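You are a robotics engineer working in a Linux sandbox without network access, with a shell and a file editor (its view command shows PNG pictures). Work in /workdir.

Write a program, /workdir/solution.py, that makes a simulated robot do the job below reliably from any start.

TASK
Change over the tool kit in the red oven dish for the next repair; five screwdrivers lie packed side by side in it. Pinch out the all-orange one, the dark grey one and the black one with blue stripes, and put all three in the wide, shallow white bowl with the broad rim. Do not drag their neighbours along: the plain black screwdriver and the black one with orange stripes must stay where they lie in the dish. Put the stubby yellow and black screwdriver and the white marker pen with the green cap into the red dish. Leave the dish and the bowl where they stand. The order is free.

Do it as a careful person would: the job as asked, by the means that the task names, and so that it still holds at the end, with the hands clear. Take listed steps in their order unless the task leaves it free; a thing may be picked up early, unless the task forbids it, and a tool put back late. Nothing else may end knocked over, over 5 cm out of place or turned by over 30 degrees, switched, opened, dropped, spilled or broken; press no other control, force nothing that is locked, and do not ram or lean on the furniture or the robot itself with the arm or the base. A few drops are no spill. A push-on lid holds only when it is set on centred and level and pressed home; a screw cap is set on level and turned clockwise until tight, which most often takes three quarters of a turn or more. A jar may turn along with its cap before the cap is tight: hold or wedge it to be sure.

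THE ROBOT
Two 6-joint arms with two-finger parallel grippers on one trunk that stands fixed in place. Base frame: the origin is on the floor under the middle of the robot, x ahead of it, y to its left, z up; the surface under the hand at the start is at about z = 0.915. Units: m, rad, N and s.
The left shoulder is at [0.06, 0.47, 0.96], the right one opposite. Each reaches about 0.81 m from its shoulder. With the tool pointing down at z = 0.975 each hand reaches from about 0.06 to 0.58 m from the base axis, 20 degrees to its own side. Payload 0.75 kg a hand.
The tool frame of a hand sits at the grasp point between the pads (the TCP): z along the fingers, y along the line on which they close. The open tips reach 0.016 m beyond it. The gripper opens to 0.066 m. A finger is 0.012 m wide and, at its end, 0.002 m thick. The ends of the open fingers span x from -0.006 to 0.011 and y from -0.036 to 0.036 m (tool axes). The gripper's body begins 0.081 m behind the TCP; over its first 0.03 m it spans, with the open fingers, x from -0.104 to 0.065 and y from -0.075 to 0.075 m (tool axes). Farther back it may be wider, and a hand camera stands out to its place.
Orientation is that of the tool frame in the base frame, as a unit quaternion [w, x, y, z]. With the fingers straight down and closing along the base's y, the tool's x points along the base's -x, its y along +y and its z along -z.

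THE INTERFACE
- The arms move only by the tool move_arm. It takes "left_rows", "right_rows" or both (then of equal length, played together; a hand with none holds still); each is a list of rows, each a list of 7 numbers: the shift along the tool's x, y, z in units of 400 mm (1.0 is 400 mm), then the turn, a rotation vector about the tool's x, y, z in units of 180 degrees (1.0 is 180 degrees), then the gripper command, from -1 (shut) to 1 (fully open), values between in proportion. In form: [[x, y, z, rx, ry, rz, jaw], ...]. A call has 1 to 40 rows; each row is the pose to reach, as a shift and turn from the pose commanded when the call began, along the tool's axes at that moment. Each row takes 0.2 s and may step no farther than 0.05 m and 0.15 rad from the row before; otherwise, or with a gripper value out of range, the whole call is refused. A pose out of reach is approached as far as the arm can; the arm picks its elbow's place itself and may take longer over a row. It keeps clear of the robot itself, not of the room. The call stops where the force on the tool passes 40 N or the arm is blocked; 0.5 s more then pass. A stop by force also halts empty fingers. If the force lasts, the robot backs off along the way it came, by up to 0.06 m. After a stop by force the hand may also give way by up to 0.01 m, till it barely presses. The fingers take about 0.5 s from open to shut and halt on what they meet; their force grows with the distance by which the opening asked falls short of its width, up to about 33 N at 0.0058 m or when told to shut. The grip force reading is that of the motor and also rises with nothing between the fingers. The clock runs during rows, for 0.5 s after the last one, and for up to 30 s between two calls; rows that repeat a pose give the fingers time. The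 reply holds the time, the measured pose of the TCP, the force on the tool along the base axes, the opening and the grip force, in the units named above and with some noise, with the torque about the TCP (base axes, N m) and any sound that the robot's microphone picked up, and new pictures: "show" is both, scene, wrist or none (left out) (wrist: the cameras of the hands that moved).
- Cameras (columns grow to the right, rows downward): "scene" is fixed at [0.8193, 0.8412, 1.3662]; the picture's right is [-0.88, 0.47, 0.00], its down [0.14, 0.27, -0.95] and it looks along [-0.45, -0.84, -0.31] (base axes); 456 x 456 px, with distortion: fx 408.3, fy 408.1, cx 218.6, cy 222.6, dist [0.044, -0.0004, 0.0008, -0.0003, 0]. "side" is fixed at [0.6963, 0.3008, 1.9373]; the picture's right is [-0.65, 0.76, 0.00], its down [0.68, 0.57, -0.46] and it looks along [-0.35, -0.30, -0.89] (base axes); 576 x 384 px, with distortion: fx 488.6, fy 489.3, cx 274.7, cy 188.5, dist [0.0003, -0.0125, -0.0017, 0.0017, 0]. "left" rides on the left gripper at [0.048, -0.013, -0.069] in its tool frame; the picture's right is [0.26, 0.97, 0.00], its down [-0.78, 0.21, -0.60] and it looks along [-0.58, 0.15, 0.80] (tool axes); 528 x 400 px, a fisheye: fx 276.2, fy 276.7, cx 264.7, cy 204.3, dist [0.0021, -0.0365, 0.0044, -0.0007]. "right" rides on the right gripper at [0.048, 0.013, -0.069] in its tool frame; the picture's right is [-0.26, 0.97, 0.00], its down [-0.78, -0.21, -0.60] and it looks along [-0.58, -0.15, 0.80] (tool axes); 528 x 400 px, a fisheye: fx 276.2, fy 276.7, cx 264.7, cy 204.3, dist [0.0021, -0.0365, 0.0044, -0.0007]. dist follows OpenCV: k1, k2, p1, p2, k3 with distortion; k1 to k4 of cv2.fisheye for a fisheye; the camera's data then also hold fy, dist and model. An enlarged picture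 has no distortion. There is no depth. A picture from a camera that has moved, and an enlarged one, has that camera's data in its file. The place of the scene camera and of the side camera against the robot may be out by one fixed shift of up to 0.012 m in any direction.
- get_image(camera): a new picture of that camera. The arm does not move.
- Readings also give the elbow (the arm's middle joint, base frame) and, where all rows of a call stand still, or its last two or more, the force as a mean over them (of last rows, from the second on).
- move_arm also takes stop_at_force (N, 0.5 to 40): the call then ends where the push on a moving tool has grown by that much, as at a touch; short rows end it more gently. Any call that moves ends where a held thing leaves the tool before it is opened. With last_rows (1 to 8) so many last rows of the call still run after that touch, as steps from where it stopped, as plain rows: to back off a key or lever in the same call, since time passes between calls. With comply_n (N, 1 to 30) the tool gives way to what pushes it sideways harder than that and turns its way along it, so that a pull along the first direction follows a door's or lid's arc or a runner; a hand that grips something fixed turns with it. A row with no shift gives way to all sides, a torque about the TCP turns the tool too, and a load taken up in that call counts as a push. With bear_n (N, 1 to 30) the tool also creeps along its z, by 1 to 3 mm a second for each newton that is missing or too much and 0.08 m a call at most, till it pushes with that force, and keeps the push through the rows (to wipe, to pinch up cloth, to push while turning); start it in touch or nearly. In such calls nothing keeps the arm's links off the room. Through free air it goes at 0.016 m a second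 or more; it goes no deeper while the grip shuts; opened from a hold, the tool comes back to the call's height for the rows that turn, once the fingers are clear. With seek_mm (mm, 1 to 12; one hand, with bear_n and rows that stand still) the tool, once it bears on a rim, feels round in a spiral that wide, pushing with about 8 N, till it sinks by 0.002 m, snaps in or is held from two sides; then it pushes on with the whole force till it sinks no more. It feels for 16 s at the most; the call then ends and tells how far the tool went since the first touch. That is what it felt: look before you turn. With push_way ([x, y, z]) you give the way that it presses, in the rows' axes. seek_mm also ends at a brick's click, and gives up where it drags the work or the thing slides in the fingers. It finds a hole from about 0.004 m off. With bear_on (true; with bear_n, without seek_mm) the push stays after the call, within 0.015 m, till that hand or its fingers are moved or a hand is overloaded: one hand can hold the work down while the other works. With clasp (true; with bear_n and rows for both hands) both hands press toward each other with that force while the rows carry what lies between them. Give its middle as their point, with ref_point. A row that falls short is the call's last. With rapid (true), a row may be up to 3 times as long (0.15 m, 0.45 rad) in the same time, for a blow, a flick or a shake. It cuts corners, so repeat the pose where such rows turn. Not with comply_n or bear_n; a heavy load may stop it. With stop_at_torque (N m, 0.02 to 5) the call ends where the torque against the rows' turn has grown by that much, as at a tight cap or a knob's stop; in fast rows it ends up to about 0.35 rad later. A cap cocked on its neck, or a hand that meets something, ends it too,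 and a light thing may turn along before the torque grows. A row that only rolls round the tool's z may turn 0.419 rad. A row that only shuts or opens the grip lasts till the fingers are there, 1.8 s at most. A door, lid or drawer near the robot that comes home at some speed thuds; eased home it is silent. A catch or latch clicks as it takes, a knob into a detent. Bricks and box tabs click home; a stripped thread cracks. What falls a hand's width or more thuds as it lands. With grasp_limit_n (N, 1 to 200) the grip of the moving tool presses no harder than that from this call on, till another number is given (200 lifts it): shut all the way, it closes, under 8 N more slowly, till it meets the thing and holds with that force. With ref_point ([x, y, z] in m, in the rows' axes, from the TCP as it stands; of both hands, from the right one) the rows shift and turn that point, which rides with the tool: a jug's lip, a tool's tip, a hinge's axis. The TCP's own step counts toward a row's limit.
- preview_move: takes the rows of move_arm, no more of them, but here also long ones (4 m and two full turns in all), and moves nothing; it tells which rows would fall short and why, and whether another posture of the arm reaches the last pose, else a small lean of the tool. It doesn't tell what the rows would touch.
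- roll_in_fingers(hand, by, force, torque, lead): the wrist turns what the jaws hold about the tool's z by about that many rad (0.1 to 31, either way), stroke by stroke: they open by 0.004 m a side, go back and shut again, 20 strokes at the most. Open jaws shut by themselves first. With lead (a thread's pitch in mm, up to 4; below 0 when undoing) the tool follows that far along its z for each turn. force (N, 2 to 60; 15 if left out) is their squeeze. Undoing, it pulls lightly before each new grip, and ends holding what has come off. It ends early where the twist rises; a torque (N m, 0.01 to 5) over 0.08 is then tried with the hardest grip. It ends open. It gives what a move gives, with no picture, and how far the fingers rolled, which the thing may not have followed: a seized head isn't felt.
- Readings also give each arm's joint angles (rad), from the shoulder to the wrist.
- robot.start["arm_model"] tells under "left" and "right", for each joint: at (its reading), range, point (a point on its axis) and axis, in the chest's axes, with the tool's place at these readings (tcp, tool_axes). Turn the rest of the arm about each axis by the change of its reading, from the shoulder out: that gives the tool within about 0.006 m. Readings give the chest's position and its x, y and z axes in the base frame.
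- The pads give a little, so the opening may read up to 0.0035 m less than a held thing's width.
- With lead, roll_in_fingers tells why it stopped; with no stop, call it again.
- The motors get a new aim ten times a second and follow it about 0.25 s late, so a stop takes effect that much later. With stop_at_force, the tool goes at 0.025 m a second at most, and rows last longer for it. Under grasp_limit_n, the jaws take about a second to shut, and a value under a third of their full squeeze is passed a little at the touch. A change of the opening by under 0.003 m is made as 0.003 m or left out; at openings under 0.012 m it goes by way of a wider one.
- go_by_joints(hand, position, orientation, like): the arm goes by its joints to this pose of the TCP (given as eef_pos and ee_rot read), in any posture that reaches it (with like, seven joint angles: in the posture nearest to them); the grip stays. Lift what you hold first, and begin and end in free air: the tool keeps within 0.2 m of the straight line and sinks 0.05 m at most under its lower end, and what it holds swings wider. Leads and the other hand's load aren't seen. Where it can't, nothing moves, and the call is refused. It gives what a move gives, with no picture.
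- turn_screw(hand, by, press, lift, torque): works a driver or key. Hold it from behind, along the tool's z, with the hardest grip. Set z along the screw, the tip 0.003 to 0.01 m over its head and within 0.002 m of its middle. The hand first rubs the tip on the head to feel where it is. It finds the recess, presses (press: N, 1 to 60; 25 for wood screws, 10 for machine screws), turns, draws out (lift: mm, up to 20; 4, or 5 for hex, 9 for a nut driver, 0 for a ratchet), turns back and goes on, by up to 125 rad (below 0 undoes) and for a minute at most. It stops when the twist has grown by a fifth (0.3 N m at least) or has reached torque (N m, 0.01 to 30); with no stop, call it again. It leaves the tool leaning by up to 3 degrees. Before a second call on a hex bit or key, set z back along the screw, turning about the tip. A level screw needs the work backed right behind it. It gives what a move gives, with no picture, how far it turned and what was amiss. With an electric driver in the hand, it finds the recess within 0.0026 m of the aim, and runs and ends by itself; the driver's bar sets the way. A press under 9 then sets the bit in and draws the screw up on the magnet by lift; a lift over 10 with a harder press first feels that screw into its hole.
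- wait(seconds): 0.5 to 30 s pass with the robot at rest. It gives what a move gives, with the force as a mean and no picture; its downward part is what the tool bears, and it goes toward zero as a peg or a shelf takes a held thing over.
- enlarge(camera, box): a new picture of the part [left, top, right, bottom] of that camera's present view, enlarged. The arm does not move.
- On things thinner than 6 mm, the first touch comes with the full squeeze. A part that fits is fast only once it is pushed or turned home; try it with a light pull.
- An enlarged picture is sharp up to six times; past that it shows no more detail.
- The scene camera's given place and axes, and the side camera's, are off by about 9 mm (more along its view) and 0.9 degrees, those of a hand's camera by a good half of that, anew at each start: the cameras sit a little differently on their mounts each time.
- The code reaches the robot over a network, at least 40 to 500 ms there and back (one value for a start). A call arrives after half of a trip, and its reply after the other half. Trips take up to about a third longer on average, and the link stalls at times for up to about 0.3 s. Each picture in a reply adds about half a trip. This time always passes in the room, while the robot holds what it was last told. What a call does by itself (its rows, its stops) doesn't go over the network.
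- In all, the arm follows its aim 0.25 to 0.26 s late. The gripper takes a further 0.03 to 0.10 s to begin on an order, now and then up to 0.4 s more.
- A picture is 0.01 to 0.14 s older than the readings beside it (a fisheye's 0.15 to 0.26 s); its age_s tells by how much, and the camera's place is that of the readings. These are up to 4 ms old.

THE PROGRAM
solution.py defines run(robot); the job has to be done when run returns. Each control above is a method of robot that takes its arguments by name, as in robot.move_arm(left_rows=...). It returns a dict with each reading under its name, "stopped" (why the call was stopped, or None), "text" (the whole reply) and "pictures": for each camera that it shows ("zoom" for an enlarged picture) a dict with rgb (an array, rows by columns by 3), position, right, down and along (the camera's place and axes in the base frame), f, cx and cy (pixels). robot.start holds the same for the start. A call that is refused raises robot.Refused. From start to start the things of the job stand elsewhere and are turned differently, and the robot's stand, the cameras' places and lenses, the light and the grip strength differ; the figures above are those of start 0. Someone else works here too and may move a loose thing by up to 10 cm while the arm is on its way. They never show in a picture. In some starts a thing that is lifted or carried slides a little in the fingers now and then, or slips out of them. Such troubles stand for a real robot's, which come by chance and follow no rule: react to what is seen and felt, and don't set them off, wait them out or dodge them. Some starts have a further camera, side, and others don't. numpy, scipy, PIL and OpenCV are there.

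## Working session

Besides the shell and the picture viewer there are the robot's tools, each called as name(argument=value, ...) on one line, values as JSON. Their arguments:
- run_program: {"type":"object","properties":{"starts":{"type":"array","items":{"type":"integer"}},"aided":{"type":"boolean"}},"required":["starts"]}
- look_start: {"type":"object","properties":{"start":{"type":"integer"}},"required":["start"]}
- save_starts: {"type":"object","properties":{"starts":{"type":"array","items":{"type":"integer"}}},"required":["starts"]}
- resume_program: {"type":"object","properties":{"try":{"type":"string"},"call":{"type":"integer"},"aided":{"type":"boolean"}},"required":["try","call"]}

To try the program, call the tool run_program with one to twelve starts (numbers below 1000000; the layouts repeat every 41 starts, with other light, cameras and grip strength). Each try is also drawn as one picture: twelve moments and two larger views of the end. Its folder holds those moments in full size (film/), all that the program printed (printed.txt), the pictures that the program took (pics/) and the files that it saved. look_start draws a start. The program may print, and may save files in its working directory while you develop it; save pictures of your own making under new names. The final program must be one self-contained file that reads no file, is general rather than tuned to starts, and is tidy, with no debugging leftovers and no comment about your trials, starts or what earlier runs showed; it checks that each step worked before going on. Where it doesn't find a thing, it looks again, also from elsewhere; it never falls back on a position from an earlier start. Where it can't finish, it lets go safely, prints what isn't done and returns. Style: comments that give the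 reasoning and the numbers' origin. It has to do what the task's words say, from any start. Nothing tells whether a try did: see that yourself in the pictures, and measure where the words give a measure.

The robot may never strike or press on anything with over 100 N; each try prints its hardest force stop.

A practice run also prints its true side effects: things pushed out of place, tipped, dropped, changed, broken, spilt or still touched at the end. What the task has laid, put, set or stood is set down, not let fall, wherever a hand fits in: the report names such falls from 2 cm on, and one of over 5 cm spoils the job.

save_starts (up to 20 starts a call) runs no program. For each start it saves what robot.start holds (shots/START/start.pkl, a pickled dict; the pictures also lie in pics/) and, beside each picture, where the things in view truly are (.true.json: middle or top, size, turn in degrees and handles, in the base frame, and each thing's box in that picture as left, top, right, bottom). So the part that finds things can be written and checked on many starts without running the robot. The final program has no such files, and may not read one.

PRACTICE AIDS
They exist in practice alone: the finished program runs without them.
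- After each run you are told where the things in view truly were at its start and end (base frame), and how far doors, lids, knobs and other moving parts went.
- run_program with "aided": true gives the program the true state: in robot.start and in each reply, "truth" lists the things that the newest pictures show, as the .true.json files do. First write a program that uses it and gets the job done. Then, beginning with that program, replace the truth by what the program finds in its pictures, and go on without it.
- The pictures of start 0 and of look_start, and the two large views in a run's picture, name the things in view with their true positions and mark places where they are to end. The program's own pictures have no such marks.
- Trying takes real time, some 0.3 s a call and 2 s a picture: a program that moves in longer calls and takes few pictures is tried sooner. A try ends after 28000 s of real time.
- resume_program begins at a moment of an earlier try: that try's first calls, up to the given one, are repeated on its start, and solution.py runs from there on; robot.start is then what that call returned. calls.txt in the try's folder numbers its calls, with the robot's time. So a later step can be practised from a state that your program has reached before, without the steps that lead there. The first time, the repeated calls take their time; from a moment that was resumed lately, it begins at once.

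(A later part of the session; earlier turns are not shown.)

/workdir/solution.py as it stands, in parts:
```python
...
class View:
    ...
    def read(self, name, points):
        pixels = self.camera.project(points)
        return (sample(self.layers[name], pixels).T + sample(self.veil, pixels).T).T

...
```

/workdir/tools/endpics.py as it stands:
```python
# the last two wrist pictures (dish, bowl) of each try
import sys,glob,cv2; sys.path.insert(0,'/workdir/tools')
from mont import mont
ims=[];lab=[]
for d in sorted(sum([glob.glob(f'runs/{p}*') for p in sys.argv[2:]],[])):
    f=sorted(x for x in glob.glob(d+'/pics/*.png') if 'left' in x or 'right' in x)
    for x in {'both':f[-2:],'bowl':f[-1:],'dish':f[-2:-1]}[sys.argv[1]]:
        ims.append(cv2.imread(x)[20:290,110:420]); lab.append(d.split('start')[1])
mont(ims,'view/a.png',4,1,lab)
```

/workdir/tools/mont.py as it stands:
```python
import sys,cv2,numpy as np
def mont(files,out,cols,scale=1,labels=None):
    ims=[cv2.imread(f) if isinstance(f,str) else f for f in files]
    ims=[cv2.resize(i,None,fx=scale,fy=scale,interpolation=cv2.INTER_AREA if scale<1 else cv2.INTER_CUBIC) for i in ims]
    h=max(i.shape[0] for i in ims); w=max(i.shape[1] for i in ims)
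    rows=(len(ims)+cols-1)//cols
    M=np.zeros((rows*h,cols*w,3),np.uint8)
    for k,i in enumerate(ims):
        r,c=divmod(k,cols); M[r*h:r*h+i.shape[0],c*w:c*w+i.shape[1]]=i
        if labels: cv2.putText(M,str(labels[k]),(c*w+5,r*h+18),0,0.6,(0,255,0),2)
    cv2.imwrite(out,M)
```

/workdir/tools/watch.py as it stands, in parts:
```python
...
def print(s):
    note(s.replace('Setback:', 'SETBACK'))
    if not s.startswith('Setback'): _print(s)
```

run_program(starts=[434,435,436,437,438,439,440,441,442,443,444,445], aided=false)

```text
start 434: the program ran to its end; ended at 220 s after 122 calls; force stops 0; side effects: none; picture: runs/042_start434/film.png
truly, at the start (base frame, m): grey cross-head screwdriver middle [0.382, -0.02, 0.936], turned -90.0 degrees; pasta bowl middle [0.62, -0.03, 0.937], turned -90.0 degrees; black and blue cross-head screwdriver middle [0.45, -0.03, 0.937], turned -90.0 degrees; orange flat screwdriver middle [0.347, -0.015, 0.935], turned -90.0 degrees; stubby screwdriver middle [0.658, -0.196, 0.931], turned 27.0 degrees; oven dish middle [0.38, -0.03, 0.945], turned -90.0 degrees; marker pen middle [0.295, 0.272, 0.924], turned 130.0 degrees; plain black flat screwdriver middle [0.312, -0.02, 0.936], turned -90.0 degrees; black and orange flat screwdriver middle [0.416, -0.028, 0.935], turned -90.0 degrees; multimeter dial middle [0.579, 0.27, 0.95], turned to -60.0 degrees (shut -60.0, open 60.0); red probe middle [0.589, 0.195, 0.921], turned -180.0 degrees; multimeter middle [0.6, 0.27, 0.93], turned -90.0 degrees
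truly, at the end (base frame, m): grey cross-head screwdriver middle [0.585, -0.062, 0.952], turned -105.0 degrees; pasta bowl middle [0.62, -0.03, 0.937], turned -90.0 degrees; black and blue cross-head screwdriver middle [0.611, -0.079, 0.953], turned -105.0 degrees; orange flat screwdriver middle [0.643, -0.073, 0.95], turned -106.0 degrees; stubby screwdriver middle [0.348, -0.072, 0.935], turned 90.0 degrees; oven dish middle [0.38, -0.03, 0.945], turned -90.0 degrees; marker pen middle [0.368, 0.023, 0.93], turned 105.0 degrees; multimeter dial middle [0.579, 0.27, 0.95], turned to -60.0 degrees (shut -60.0, open 60.0); black probe middle [0.589, 0.345, 0.921], turned 180.0 degrees; long cross-head screwdriver middle [0.528, 0.613, 0.928], turned -87.0 degrees; multimeter middle [0.6, 0.27, 0.93], turned -90.0 degrees; probe thermometer middle [0.575, 0.605, 0.923], turned -90.0 degrees
truly, parts that move: multimeter dial turns from -60 (shut) to 60 (open) degrees: -60 at the start, -60 to -60 on the way, -60 at the end; centre right drawer slides from 0 (shut) to 420 (open) mm: 0 at the start, 0 to 0 on the way, 0 at the end; centre left drawer slides from 0 (shut) to 420 (open) mm: 0 at the start, 0 to 0 on the way, 0 at the end

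start 435: the program ran to its end; ended at 257 s after 134 calls; force stops 0; side effects: none; picture: runs/042_start435/film.png
truly, at the start (base frame, m): grey cross-head screwdriver middle [0.382, -0.12, 0.936], turned -90.0 degrees; pasta bowl middle [0.666, -0.141, 0.937], turned -8.0 degrees; black and blue cross-head screwdriver middle [0.45, -0.13, 0.937], turned -90.0 degrees; orange flat screwdriver middle [0.347, -0.115, 0.935], turned -90.0 degrees; stubby screwdriver middle [0.614, -0.348, 0.931], turned 5.0 degrees; oven dish middle [0.38, -0.13, 0.945], turned -90.0 degrees; marker pen middle [0.285, 0.118, 0.924], turned -137.0 degrees; plain black flat screwdriver middle [0.312, -0.12, 0.936], turned -90.0 degrees; black and orange flat screwdriver middle [0.416, -0.128, 0.935], turned -90.0 degrees; long cross-head screwdriver middle [0.528, 0.513, 0.928], turned -87.0 degrees; probe thermometer middle [0.575, 0.505, 0.923], turned -90.0 degrees; black probe middle [0.589, 0.245, 0.921], turned 180.0 degrees
truly, at the end (base frame, m): grey cross-head screwdriver middle [0.617, -0.155, 0.952], turned 167.0 degrees; pasta bowl middle [0.663, -0.14, 0.937], turned -4.0 degrees; black and blue cross-head screwdriver middle [0.617, -0.125, 0.953], turned 167.0 degrees; orange flat screwdriver middle [0.64, -0.101, 0.95], turned 167.0 degrees; stubby screwdriver middle [0.358, -0.173, 0.935], turned 90.0 degrees; oven dish middle [0.38, -0.13, 0.945], turned -90.0 degrees; marker pen middle [0.378, -0.099, 0.93], turned -75.0 degrees; long cross-head screwdriver middle [0.528, 0.513, 0.928], turned -87.0 degrees; probe thermometer middle [0.575, 0.505, 0.923], turned -90.0 degrees; plain black flat screwdriver middle [0.319, -0.12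, 0.934], turned -90.0 degrees; black and orange flat screwdriver middle [0.42, -0.128, 0.933], turned -90.0 degrees; black probe middle [0.589, 0.245, 0.921], turned 180.0 degrees; multimeter dial middle [0.579, 0.17, 0.95], turned to -60.0 degrees (shut -60.0, open 60.0)
truly, parts that move: multimeter dial turns from -60 (shut) to 60 (open) degrees: -60 at the start, -60 to -60 on the way, -60 at the end

start 436: the program ran to its end; ended at 259 s after 138 calls; force stops 0; side effects: none; picture: runs/042_start436/film.png
truly, at the start (base frame, m): grey cross-head screwdriver middle [0.382, 0.08, 0.936], turned -90.0 degrees; pasta bowl middle [0.685, 0.071, 0.937], turned 4.0 degrees; black and blue cross-head screwdriver middle [0.45, 0.07, 0.937], turned -90.0 degrees; orange flat screwdriver middle [0.347, 0.085, 0.935], turned -90.0 degrees; stubby screwdriver middle [0.615, -0.138, 0.931], turned 144.0 degrees; oven dish middle [0.38, 0.07, 0.945], turned -90.0 degrees; marker pen middle [0.393, 0.405, 0.924], turned 165.0 degrees; plain black flat screwdriver middle [0.312, 0.08, 0.936], turned -90.0 degrees; black and orange flat screwdriver middle [0.416, 0.072, 0.935], turned -90.0 degrees; beach towel middle [0.393, -0.698, 0.878], its own corners [[0.208, -0.113, 0.871], [0.209, -1.04, 0.552], [0.548, -1.206, 0.836], [0.865, -0.353, 0.918]], 70% lying open; multimeter dial middle [0.579, 0.37, 0.95], turned to -60.0 degrees (shut -60.0, open 60.0); red probe middle [0.589, 0.295, 0.921], turned -180.0 degrees; multimeter middle [0.6, 0.37, 0.93], turned -90.0 degrees
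truly, at the end (base frame, m): grey cross-head screwdriver middle [0.64, 0.085, 0.952], turned 176.0 degrees; pasta bowl middle [0.685, 0.071, 0.937], turned 4.0 degrees; black and blue cross-head screwdriver middle [0.628, 0.056, 0.955], turned 176.0 degrees; orange flat screwdriver middle [0.657, 0.11, 0.952], turned 176.0 degrees; stubby screwdriver middle [0.34, 0.01, 0.935], turned -91.0 degrees; oven dish middle [0.38, 0.07, 0.945], turned -90.0 degrees; marker pen middle [0.367, 0.126, 0.93], turned 106.0 degrees; multimeter dial middle [0.579, 0.37, 0.95], turned to -60.0 degrees (shut -60.0, open 60.0); plain black flat screwdriver middle [0.305, 0.08, 0.934], turned -90.0 degrees; multimeter middle [0.6, 0.37, 0.93], turned -90.0 degrees; black probe middle [0.589, 0.445, 0.921], turned 180.0 degrees; black and orange flat screwdriver middle [0.408, 0.072, 0.933], turned -90.0 degrees; beach towel middle [0.393, -0.698, 0.878], its own corners [[0.208, -0.113, 0.871], [0.209, -1.04, 0.552], [0.548, -1.206, 0.836], [0.865, -0.353, 0.918]], 70% lying open; red probe middle [0.589, 0.295, 0.921], turned -180.0 degrees
truly, parts that move: multimeter dial turns from -60 (shut) to 60 (open) degrees: -60 at the start, -60 to -60 on the way, -60 at the end

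start 437: the program ran to its end; ended at 242 s after 128 calls; force stops 0; side effects: none; picture: runs/042_start437/film.png
truly, at the start (base frame, m): grey cross-head screwdriver middle [0.432, -0.07, 0.936], turned -90.0 degrees; pasta bowl middle [0.69, -0.085, 0.937], turned -91.0 degrees; black and blue cross-head screwdriver middle [0.5, -0.08, 0.937], turned -90.0 degrees; orange flat screwdriver middle [0.397, -0.065, 0.935], turned -90.0 degrees; stubby screwdriver middle [0.621, -0.29, 0.931], turned -86.0 degrees; oven dish middle [0.43, -0.08, 0.945], turned -90.0 degrees; marker pen middle [0.471, 0.19, 0.924], turned -169.0 degrees; plain black flat screwdriver middle [0.362, -0.07, 0.936], turned -90.0 degrees; black and orange flat screwdriver middle [0.466, -0.078, 0.935], turned -90.0 degrees; multimeter dial middle [0.629, 0.22, 0.95], turned to -60.0 degrees (shut -60.0, open 60.0)
truly, at the end (base frame, m): grey cross-head screwdriver middle [0.648, -0.102, 0.951], turned 177.0 degrees; pasta bowl middle [0.689, -0.084, 0.937], turned -89.0 degrees; black and blue cross-head screwdriver middle [0.628, -0.071, 0.957], turned 178.0 degrees; orange flat screwdriver middle [0.662, -0.128, 0.956], turned -179.0 degrees; stubby screwdriver middle [0.404, -0.141, 0.935], turned -104.0 degrees; oven dish middle [0.43, -0.08, 0.945], turned -90.0 degrees; marker pen middle [0.422, -0.03, 0.93], turned 106.0 degrees; long cross-head screwdriver middle [0.578, 0.563, 0.928], turned -87.0 degrees
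truly, parts that move: multimeter dial turns from -60 (shut) to 60 (open) degrees: -60 at the start, -60 to -60 on the way, -60 at the end; centre right drawer slides from 0 (shut) to 420 (open) mm: 0 at the start, 0 to 0 on the way, 0 at the end; centre left drawer slides from 0 (shut) to 420 (open) mm: 0 at the start, 0 to 0 on the way, 0 at the end

start 438: the program ran to its end; ended at 281 s after 133 calls; force stops 0; side effects: none; picture: runs/042_start438/film.png
truly, at the start (base frame, m): grey cross-head screwdriver middle [0.382, -0.12, 0.936], turned -90.0 degrees; pasta bowl middle [0.677, -0.149, 0.937], turned 91.0 degrees; black and blue cross-head screwdriver middle [0.45, -0.13, 0.937], turned -90.0 degrees; orange flat screwdriver middle [0.347, -0.115, 0.935], turned -90.0 degrees; stubby screwdriver middle [0.642, -0.336, 0.931], turned -99.0 degrees; oven dish middle [0.38, -0.13, 0.945], turned -90.0 degrees; marker pen middle [0.287, 0.122, 0.924], turned -139.0 degrees; plain black flat screwdriver middle [0.312, -0.12, 0.936], turned -90.0 degrees; black and orange flat screwdriver middle [0.416, -0.128, 0.935], turned -90.0 degrees; long cross-head screwdriver middle [0.528, 0.513, 0.928], turned -87.0 degrees; probe thermometer middle [0.575, 0.505, 0.923], turned -90.0 degrees; black probe middle [0.589, 0.245, 0.921], turned 180.0 degrees; teaspoon middle [0.56, 0.72, 0.922], turned -2.0 degrees
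truly, at the end (base frame, m): grey cross-head screwdriver middle [0.628, -0.162, 0.953], turned 165.0 degrees; pasta bowl middle [0.675, -0.148, 0.937], turned 92.0 degrees; black and blue cross-head screwdriver middle [0.622, -0.13, 0.954], turned 165.0 degrees; orange flat screwdriver middle [0.649, -0.106, 0.95], turned 164.0 degrees; stubby screwdriver middle [0.346, -0.169, 0.935], turned 95.0 degrees; oven dish middle [0.38, -0.13, 0.945], turned -90.0 degrees; marker pen middle [0.367, -0.103, 0.93], turned -75.0 degrees; long cross-head screwdriver middle [0.528, 0.513, 0.928], turned -87.0 degrees; probe thermometer middle [0.575, 0.505, 0.923], turned -90.0 degrees; plain black flat screwdriver middle [0.305, -0.12, 0.934], turned -90.0 degrees; black and orange flat screwdriver middle [0.417, -0.125, 0.933], turned -86.0 degrees; black probe middle [0.589, 0.245, 0.921], turned 180.0 degrees
truly, parts that move: multimeter dial turns from -60 (shut) to 60 (open) degrees: -60 at the start, -60 to -60 on the way, -60 at the end

start 439: the program ran to its end; ended at 286 s after 124 calls; force stops 0; side effects: none; picture: runs/042_start439/film.png
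truly, at the start (base frame, m): grey cross-head screwdriver middle [0.432, -0.12, 0.936], turned -90.0 degrees; pasta bowl middle [0.677, -0.143, 0.937], turned -177.0 degrees; black and blue cross-head screwdriver middle [0.5, -0.13, 0.937], turned -90.0 degrees; orange flat screwdriver middle [0.397, -0.115, 0.935], turned -90.0 degrees; stubby screwdriver middle [0.669, -0.317, 0.931], turned -44.0 degrees; oven dish middle [0.43, -0.13, 0.945], turned -90.0 degrees; marker pen middle [0.351, 0.18, 0.924], turned 167.0 degrees; plain black flat screwdriver middle [0.362, -0.12, 0.936], turned -90.0 degrees; black and orange flat screwdriver middle [0.466, -0.128, 0.935], turned -90.0 degrees; long cross-head screwdriver middle [0.578, 0.513, 0.928], turned -87.0 degrees; probe thermometer middle [0.625, 0.505, 0.923], turned -90.0 degrees
truly, at the end (base frame, m): grey cross-head screwdriver middle [0.633, -0.144, 0.951], turned 155.0 degrees; pasta bowl middle [0.677, -0.143, 0.937], turned -176.0 degrees; black and blue cross-head screwdriver middle [0.632, -0.11, 0.954], turned 156.0 degrees; orange flat screwdriver middle [0.649, -0.18, 0.959], turned 164.0 degrees; stubby screwdriver middle [0.424, -0.172, 0.935], turned 90.0 degrees; oven dish middle [0.43, -0.13, 0.945], turned -90.0 degrees; marker pen middle [0.413, -0.079, 0.93], turned -104.0 degrees; long cross-head screwdriver middle [0.578, 0.513, 0.928], turned -87.0 degrees; plain black flat screwdriver middle [0.369, -0.12, 0.934], turned -90.0 degrees; probe thermometer middle [0.625, 0.505, 0.923], turned -90.0 degrees
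truly, parts that move: centre right drawer slides from 0 (shut) to 420 (open) mm: 0 at the start, 0 to 0 on the way, 0 at the end; multimeter dial turns from -60 (shut) to 60 (open) degrees: -60 at the start, -60 to -60 on the way, -60 at the end; centre left drawer slides from 0 (shut) to 420 (open) mm: 0 at the start, 0 to 0 on the way, 0 at the end

start 440: the program ran to its end; ended at 290 s after 135 calls; force stops 0; side effects: none; picture: runs/042_start440/film.png
truly, at the start (base frame, m): grey cross-head screwdriver middle [0.382, 0.08, 0.936], turned -90.0 degrees; pasta bowl middle [0.653, 0.051, 0.937], turned 93.0 degrees; black and blue cross-head screwdriver middle [0.45, 0.07, 0.937], turned -90.0 degrees; orange flat screwdriver middle [0.347, 0.085, 0.935], turned -90.0 degrees; stubby screwdriver middle [0.576, -0.163, 0.931], turned -8.0 degrees; oven dish middle [0.38, 0.07, 0.945], turned -90.0 degrees; marker pen middle [0.288, 0.35, 0.924], turned 41.0 degrees; plain black flat screwdriver middle [0.312, 0.08, 0.936], turned -90.0 degrees; black and orange flat screwdriver middle [0.416, 0.072, 0.935], turned -90.0 degrees; beach towel middle [0.393, -0.698, 0.878], its own corners [[0.208, -0.113, 0.871], [0.209, -1.04, 0.552], [0.548, -1.206, 0.836], [0.865, -0.353, 0.918]], 70% lying open; multimeter dial middle [0.579, 0.37, 0.95], turned to -60.0 degrees (shut -60.0, open 60.0); red probe middle [0.589, 0.295, 0.921], turned -180.0 degrees; multimeter middle [0.6, 0.37, 0.93], turned -90.0 degrees
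truly, at the end (base frame, m): grey cross-head screwdriver middle [0.61, 0.062, 0.952], turned -178.0 degrees; pasta bowl middle [0.652, 0.051, 0.937], turned 93.0 degrees; black and blue cross-head screwdriver middle [0.596, 0.033, 0.955], turned -178.0 degrees; orange flat screwdriver middle [0.639, 0.09, 0.957], turned 175.0 degrees; stubby screwdriver middle [0.362, 0.034, 0.935], turned 88.0 degrees; oven dish middle [0.38, 0.07, 0.945], turned -90.0 degrees; marker pen middle [0.345, 0.106, 0.93], turned 75.0 degrees; multimeter dial middle [0.579, 0.37, 0.95], turned to -60.0 degrees (shut -60.0, open 60.0); plain black flat screwdriver middle [0.302, 0.08, 0.934], turned -90.0 degrees; multimeter middle [0.6, 0.37, 0.93], turned -90.0 degrees; black probe middle [0.589, 0.445, 0.921], turned 180.0 degrees; black and orange flat screwdriver middle [0.409, 0.073, 0.933], turned -90.0 degrees; beach towel middle [0.393, -0.698, 0.878], its own corners [[0.208, -0.113, 0.871], [0.209, -1.04, 0.552], [0.548, -1.206, 0.836], [0.865, -0.353, 0.918]], 70% lying open; red probe middle [0.589, 0.295, 0.921], turned -180.0 degrees
truly, parts that move: multimeter dial turns from -60 (shut) to 60 (open) degrees: -60 at the start, -60 to -60 on the way, -60 at the end

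start 441: the program ran to its end; ended at 234 s after 123 calls; force stops 0; side effects: none; picture: runs/042_start441/film.png
truly, at the start (base frame, m): grey cross-head screwdriver middle [0.382, -0.02, 0.936], turned -90.0 degrees; pasta bowl middle [0.62, -0.03, 0.937], turned -90.0 degrees; black and blue cross-head screwdriver middle [0.45, -0.03, 0.937], turned -90.0 degrees; orange flat screwdriver middle [0.347, -0.015, 0.935], turned -90.0 degrees; stubby screwdriver middle [0.67, -0.206, 0.931], turned -51.0 degrees; oven dish middle [0.38, -0.03, 0.945], turned -90.0 degrees; marker pen middle [0.337, 0.357, 0.924], turned 63.0 degrees; plain black flat screwdriver middle [0.312, -0.02, 0.936], turned -90.0 degrees; black and orange flat screwdriver middle [0.416, -0.028, 0.935], turned -90.0 degrees; multimeter dial middle [0.579, 0.27, 0.95], turned to -60.0 degrees (shut -60.0, open 60.0); red probe middle [0.589, 0.195, 0.921], turned -180.0 degrees; multimeter middle [0.6, 0.27, 0.93], turned -90.0 degrees; centre right drawer middle [0.437, -0.191, 0.752], slid to 0.0 (shut 0.0, open 0.42)
truly, at the end (base frame, m): grey cross-head screwdriver middle [0.576, -0.061, 0.952], turned -115.0 degrees; pasta bowl middle [0.62, -0.03, 0.937], turned -90.0 degrees; black and blue cross-head screwdriver middle [0.601, -0.079, 0.954], turned -115.0 degrees; orange flat screwdriver middle [0.634, -0.079, 0.95], turned -117.0 degrees; stubby screwdriver middle [0.367, -0.093, 0.935], turned -105.0 degrees; oven dish middle [0.38, -0.03, 0.945], turned -90.0 degrees; marker pen middle [0.369, 0.019, 0.93], turned 62.0 degrees; multimeter dial middle [0.579, 0.27, 0.95], turned to -60.0 degrees (shut -60.0, open 60.0); black probe middle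 [0.589, 0.345, 0.921], turned 180.0 degrees; long cross-head screwdriver middle [0.528, 0.613, 0.928], turned -87.0 degrees; multimeter middle [0.6, 0.27, 0.93], turned -90.0 degrees
truly, parts that move: multimeter dial turns from -60 (shut) to 60 (open) degrees: -60 at the start, -60 to -60 on the way, -60 at the end; centre right drawer slides from 0 (shut) to 420 (open) mm: 0 at the start, 0 to 0 on the way, 0 at the end

start 442: the program ran to its end; ended at 246 s after 123 calls; force stops 0; side effects: none; picture: runs/042_start442/film.png
truly, at the start (base frame, m): grey cross-head screwdriver middle [0.382, -0.12, 0.936], turned -90.0 degrees; pasta bowl middle [0.73, -0.143, 0.937], turned -84.0 degrees; black and blue cross-head screwdriver middle [0.45, -0.13, 0.937], turned -90.0 degrees; orange flat screwdriver middle [0.347, -0.115, 0.935], turned -90.0 degrees; stubby screwdriver middle [0.701, -0.315, 0.931], turned -28.0 degrees; oven dish middle [0.38, -0.13, 0.945], turned -90.0 degrees; marker pen middle [0.404, 0.236, 0.924], turned -63.0 degrees; plain black flat screwdriver middle [0.312, -0.12, 0.936], turned -90.0 degrees; black and orange flat screwdriver middle [0.416, -0.128, 0.935], turned -90.0 degrees; long cross-head screwdriver middle [0.528, 0.513, 0.928], turned -87.0 degrees; probe thermometer middle [0.575, 0.505, 0.923], turned -90.0 degrees; teaspoon middle [0.56, 0.72, 0.922], turned -2.0 degrees; black probe middle [0.589, 0.245, 0.921], turned 180.0 degrees
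truly, at the end (base frame, m): grey cross-head screwdriver middle [0.703, -0.192, 0.953], turned -151.0 degrees; pasta bowl middle [0.73, -0.143, 0.937], turned -84.0 degrees; black and blue cross-head screwdriver middle [0.666, -0.133, 0.956], turned -165.0 degrees; orange flat screwdriver middle [0.689, -0.156, 0.954], turned -163.0 degrees; stubby screwdriver middle [0.346, -0.169, 0.935], turned 90.0 degrees; oven dish middle [0.38, -0.13, 0.945], turned -90.0 degrees; marker pen middle [0.378, -0.08, 0.93], turned -90.0 degrees; long cross-head screwdriver middle [0.528, 0.513, 0.928], turned -87.0 degrees; probe thermometer middle [0.575, 0.505, 0.923], turned -90.0 degrees; plain black flat screwdriver middle [0.319, -0.12, 0.934], turned -90.0 degrees; black probe middle [0.589, 0.245, 0.921], turned 180.0 degrees; black and orange flat screwdriver middle [0.421, -0.128, 0.933], turned -90.0 degrees; multimeter dial middle [0.579, 0.17, 0.95], turned to -60.0 degrees (shut -60.0, open 60.0)
truly, parts that move: multimeter dial turns from -60 (shut) to 60 (open) degrees: -60 at the start, -60 to -60 on the way, -60 at the end; centre left drawer slides from 0 (shut) to 420 (open) mm: 0 at the start, 0 to 0 on the way, 0 at the end

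start 443: the program ran to its end; ended at 265 s after 126 calls; force stops 0; side effects: none; picture: runs/042_start443/film.png
truly, at the start (base frame, m): grey cross-head screwdriver middle [0.432, -0.17, 0.936], turned -90.0 degrees; pasta bowl middle [0.706, -0.184, 0.937], turned -93.0 degrees; black and blue cross-head screwdriver middle [0.5, -0.18, 0.937], turned -90.0 degrees; orange flat screwdriver middle [0.397, -0.165, 0.935], turned -90.0 degrees; stubby screwdriver middle [0.634, -0.401, 0.931], turned 116.0 degrees; oven dish middle [0.43, -0.18, 0.945], turned -90.0 degrees; marker pen middle [0.402, 0.122, 0.924], turned -19.0 degrees; plain black flat screwdriver middle [0.362, -0.17, 0.936], turned -90.0 degrees; black and orange flat screwdriver middle [0.466, -0.178, 0.935], turned -90.0 degrees; long cross-head screwdriver middle [0.578, 0.463, 0.928], turned -87.0 degrees; probe thermometer middle [0.625, 0.455, 0.923], turned -90.0 degrees; outer right drawer middle [0.487, 0.505, 0.752], slid to 0.0 (shut 0.0, open 0.42); centre right drawer middle [0.487, -0.341, 0.752], slid to 0.0 (shut 0.0, open 0.42)
truly, at the end (base frame, m): grey cross-head screwdriver middle [0.658, -0.191, 0.952], turned 160.0 degrees; pasta bowl middle [0.706, -0.184, 0.937], turned -93.0 degrees; black and blue cross-head screwdriver middle [0.657, -0.159, 0.954], turned 165.0 degrees; orange flat screwdriver middle [0.724, -0.232, 0.961], turned -135.0 degrees; stubby screwdriver middle [0.409, -0.218, 0.935], turned 77.0 degrees; oven dish middle [0.43, -0.18, 0.945], turned -90.0 degrees; marker pen middle [0.426, -0.13, 0.93], turned -75.0 degrees; plain black flat screwdriver middle [0.369, -0.17, 0.934], turned -90.0 degrees; long cross-head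 screwdriver middle [0.578, 0.463, 0.928], turned -87.0 degrees; black and orange flat screwdriver middle [0.471, -0.178, 0.933], turned -90.0 degrees; probe thermometer middle [0.625, 0.455, 0.923], turned -90.0 degrees
truly, parts that move: outer right drawer slides from 0 (shut) to 420 (open) mm: 0 at the start, 0 to 0 on the way, 0 at the end; centre right drawer slides from 0 (shut) to 420 (open) mm: 0 at the start, 0 to 0 on the way, 0 at the end; multimeter dial turns from -60 (shut) to 60 (open) degrees: -60 at the start, -60 to -60 on the way, -60 at the end; centre left drawer slides from 0 (shut) to 420 (open) mm: 0 at the start, 0 to 0 on the way, 0 at the end

start 444: the program ran to its end; ended at 286 s after 156 calls; force stops 0; side effects: none; picture: runs/042_start444/film.png
truly, at the start (base frame, m): grey cross-head screwdriver middle [0.432, -0.07, 0.936], turned -90.0 degrees; pasta bowl middle [0.697, -0.106, 0.937], turned 73.0 degrees; black and blue cross-head screwdriver middle [0.5, -0.08, 0.937], turned -90.0 degrees; orange flat screwdriver middle [0.397, -0.065, 0.935], turned -90.0 degrees; stubby screwdriver middle [0.604, -0.322, 0.931], turned -120.0 degrees; oven dish middle [0.43, -0.08, 0.945], turned -90.0 degrees; marker pen middle [0.47, 0.207, 0.924], turned 41.0 degrees; plain black flat screwdriver middle [0.362, -0.07, 0.936], turned -90.0 degrees; black and orange flat screwdriver middle [0.466, -0.078, 0.935], turned -90.0 degrees; multimeter dial middle [0.629, 0.22, 0.95], turned to -60.0 degrees (shut -60.0, open 60.0)
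truly, at the end (base frame, m): grey cross-head screwdriver middle [0.659, -0.125, 0.951], turned 178.0 degrees; pasta bowl middle [0.697, -0.106, 0.937], turned 73.0 degrees; black and blue cross-head screwdriver middle [0.648, -0.096, 0.953], turned 178.0 degrees; orange flat screwdriver middle [0.655, -0.066, 0.956], turned 175.0 degrees; stubby screwdriver middle [0.404, -0.126, 0.935], turned 120.0 degrees; oven dish middle [0.43, -0.08, 0.945], turned -90.0 degrees; marker pen middle [0.419, -0.029, 0.93], turned 105.0 degrees; long cross-head screwdriver middle [0.578, 0.563, 0.928], turned -87.0 degrees
truly, parts that move: multimeter dial turns from -60 (shut) to 60 (open) degrees: -60 at the start, -60 to -60 on the way, -60 at the end; centre right drawer slides from 0 (shut) to 420 (open) mm: 0 at the start, 0 to 0 on the way, 0 at the end; centre left drawer slides from 0 (shut) to 420 (open) mm: 0 at the start, 0 to 0 on the way, 0 at the end
Setback: the stubby screwdriver slipped out.
Setback: the stubby screwdriver slipped out.

start 445: the program ran to its end; ended at 250 s after 122 calls; force stops 0; side effects: none; picture: runs/042_start445/film.png
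truly, at the start (base frame, m): grey cross-head screwdriver middle [0.382, -0.02, 0.936], turned -90.0 degrees; pasta bowl middle [0.646, -0.032, 0.937], turned 92.0 degrees; black and blue cross-head screwdriver middle [0.45, -0.03, 0.937], turned -90.0 degrees; orange flat screwdriver middle [0.347, -0.015, 0.935], turned -90.0 degrees; stubby screwdriver middle [0.646, -0.242, 0.931], turned -70.0 degrees; oven dish middle [0.38, -0.03, 0.945], turned -90.0 degrees; marker pen middle [0.327, 0.256, 0.924], turned 140.0 degrees; plain black flat screwdriver middle [0.312, -0.02, 0.936], turned -90.0 degrees; black and orange flat screwdriver middle [0.416, -0.028, 0.935], turned -90.0 degrees; multimeter dial middle [0.579, 0.27, 0.95], turned to -60.0 degrees (shut -60.0, open 60.0); red probe middle [0.589, 0.195, 0.921], turned -180.0 degrees; multimeter middle [0.6, 0.27, 0.93], turned -90.0 degrees
truly, at the end (base frame, m): grey cross-head screwdriver middle [0.609, -0.06, 0.952], turned -172.0 degrees; pasta bowl middle [0.645, -0.032, 0.937], turned 92.0 degrees; black and blue cross-head screwdriver middle [0.596, -0.031, 0.953], turned -172.0 degrees; orange flat screwdriver middle [0.599, -0.002, 0.952], turned -170.0 degrees; stubby screwdriver middle [0.351, -0.07, 0.935], turned 105.0 degrees; oven dish middle [0.38, -0.03, 0.945], turned -90.0 degrees; marker pen middle [0.369, 0.028, 0.93], turned 105.0 degrees; multimeter dial middle [0.579, 0.27, 0.95], turned to -60.0 degrees (shut -60.0, open 60.0); black probe middle [0.589, 0.345, 0.921], turned 180.0 degrees; multimeter middle [0.6, 0.27, 0.93], turned -90.0 degrees
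truly, parts that move: multimeter dial turns from -60 (shut) to 60 (open) degrees: -60 at the start, -60 to -60 on the way, -60 at the end; centre right drawer slides from 0 (shut) to 420 (open) mm: 0 at the start, 0 to 0 on the way, 0 at the end; centre left drawer slides from 0 (shut) to 420 (open) mm: 0 at the start, 0 to 0 on the way, 0 at the end
```

```bash
cd /workdir && md5sum solution.py && python tools/endpics.py both 042 && ls -la view/a.png && wc -l solution.py
```

```text
0c27eb372aaf8744212af39b957476e5  solution.py
-rw-r--r-- 1 agent agent 3230141 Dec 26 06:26 view/a.png
1839 solution.py
```

View /workdir/view/a.png

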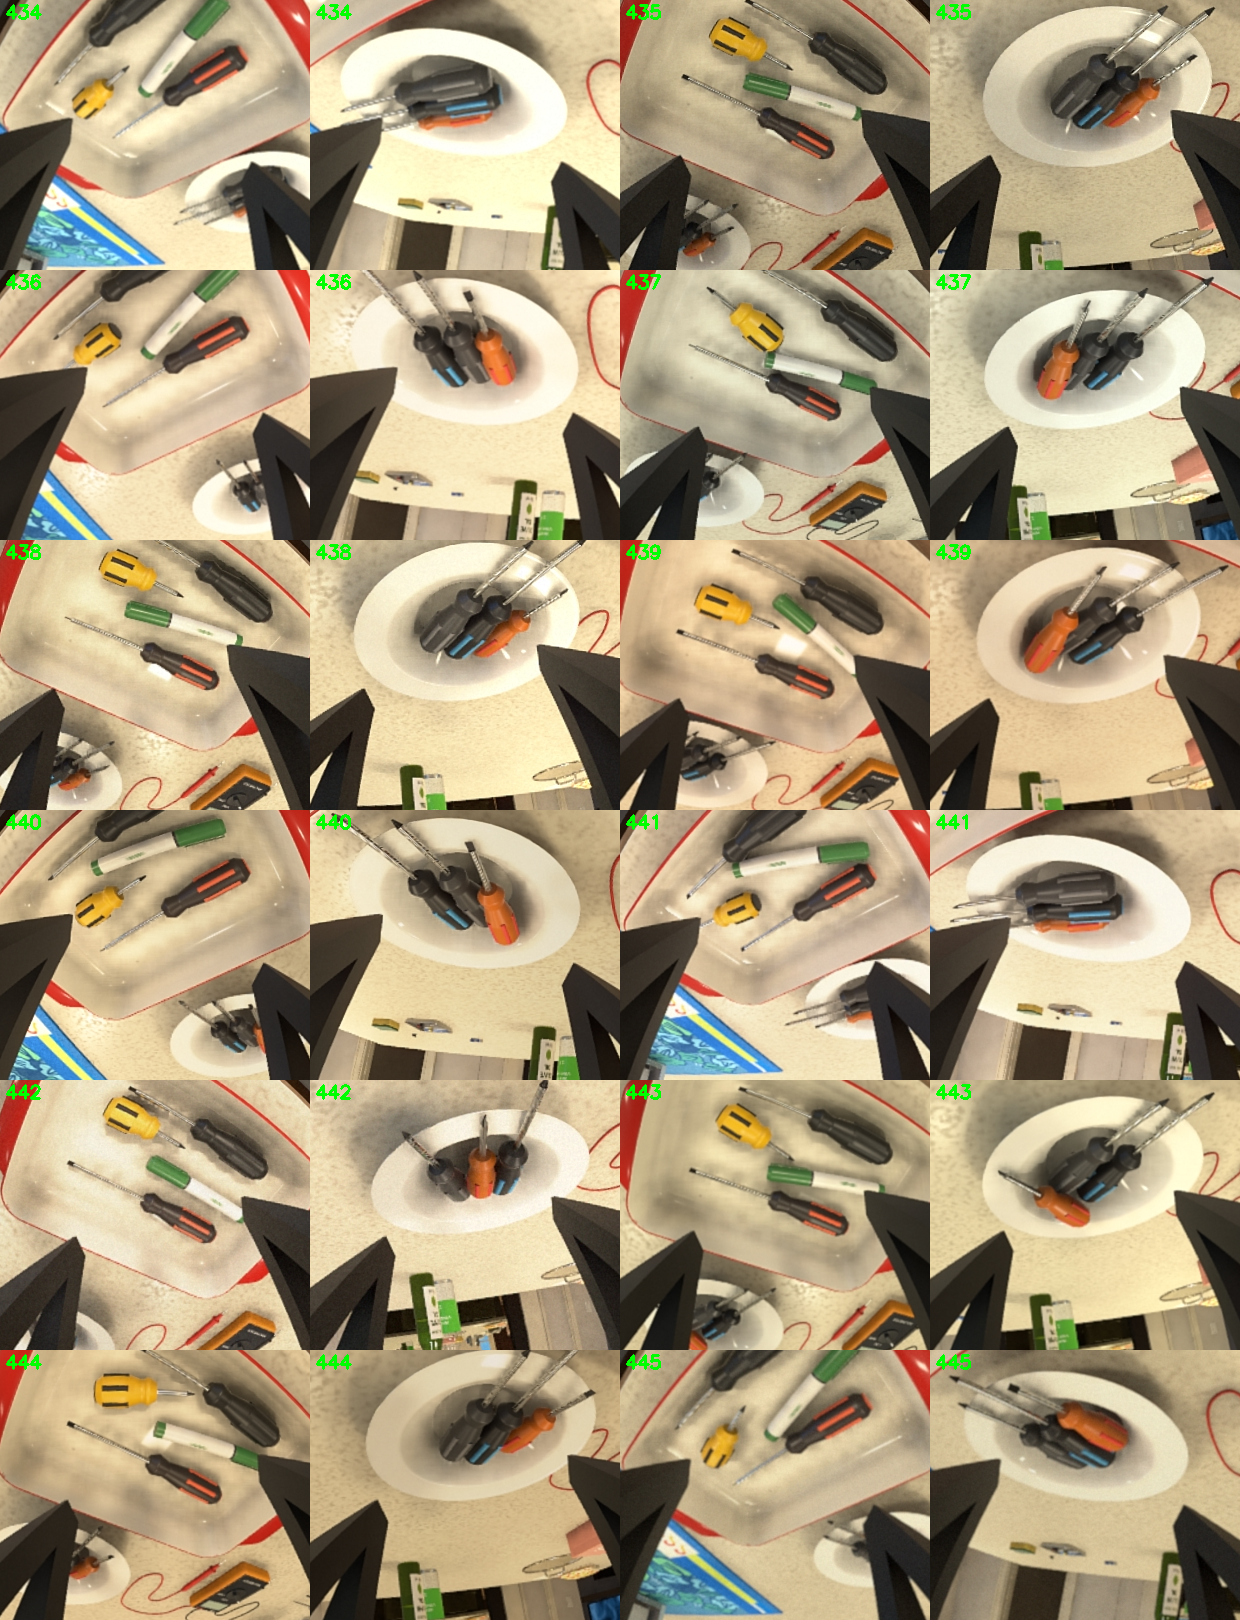

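```bash
cd /workdir && python -c "import ast,sys; ast.parse(open('solution.py').read()); print('parses')" && grep -nE "open\(|imread|imwrite|pickle|np\.load|np\.save|truth|json|TODO|debug" solution.py; echo ---; grep -niE "\b(trial|trials|start [0-9]+|starts|earlier run|practice|layout)\b" solution.py; echo ---; grep -nE "^(import|from) " solution.py; echo ---; sed -n 1,45p solution.py; ls -d */ | head -30
```

```text
parses
---
---
2:from contextlib import contextmanager
3:from copy import copy
4:from dataclasses import dataclass
5:from functools import partial
7:import cv2
8:import numpy as np
9:from scipy.interpolate import interp1d
10:from scipy.spatial import ConvexHull
11:from scipy.spatial.transform import Rotation, Slerp
---
"""Change over the tool kit in the red oven dish."""
from contextlib import contextmanager
from copy import copy
from dataclasses import dataclass
from functools import partial

import cv2
import numpy as np
from scipy.interpolate import interp1d
from scipy.spatial import ConvexHull
from scipy.spatial.transform import Rotation, Slerp

# ----------------------------------------------------------------------------------------------
# The things.  All sizes (m) are the things' own, measured on enlarged pictures of them.
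# ----------------------------------------------------------------------------------------------

TOP = 0.915                         # the work top, as the robot's description gives it
DISH_HALF = np.array([0.1463, 0.1063])      # inner edge of the red rim: half length, half width
DISH_CORNER = 0.032                 # corner radius of that edge
DISH_RIM = TOP + 0.060
DISH_FLOOR = TOP + 0.006
BOWL_RADIUS = 0.114
BOWL_RIM = TOP + 0.045
BOWL_PROFILE = ([0.049, 0.082, BOWL_RADIUS], [TOP + 0.008, TOP + 0.0405, BOWL_RIM])  # radius, z


@dataclass(frozen=True)
class Kind:
    """A round, long thing.  Stations run along its axis from the butt (0) to the tip."""
    name: str
    paint: str          # colour of the handle, or of the pen's cap
    mark: str           # colour of the ribs, or of the pen's plug
    stations: tuple
    radii: tuple
    height: float       # of the axis, when it lies on something flat
    balance: float      # station of the centre of mass
    grips: tuple        # (station, cost) of the places where it can be pinched

    @property
    def length(self):
        return self.stations[-1]

    def radius(self, station):
        return np.interp(station, self.stations, self.radii)

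__pycache__/
keep/
pics/
runs/
shots/
src/
start0/
tools/
view/
```

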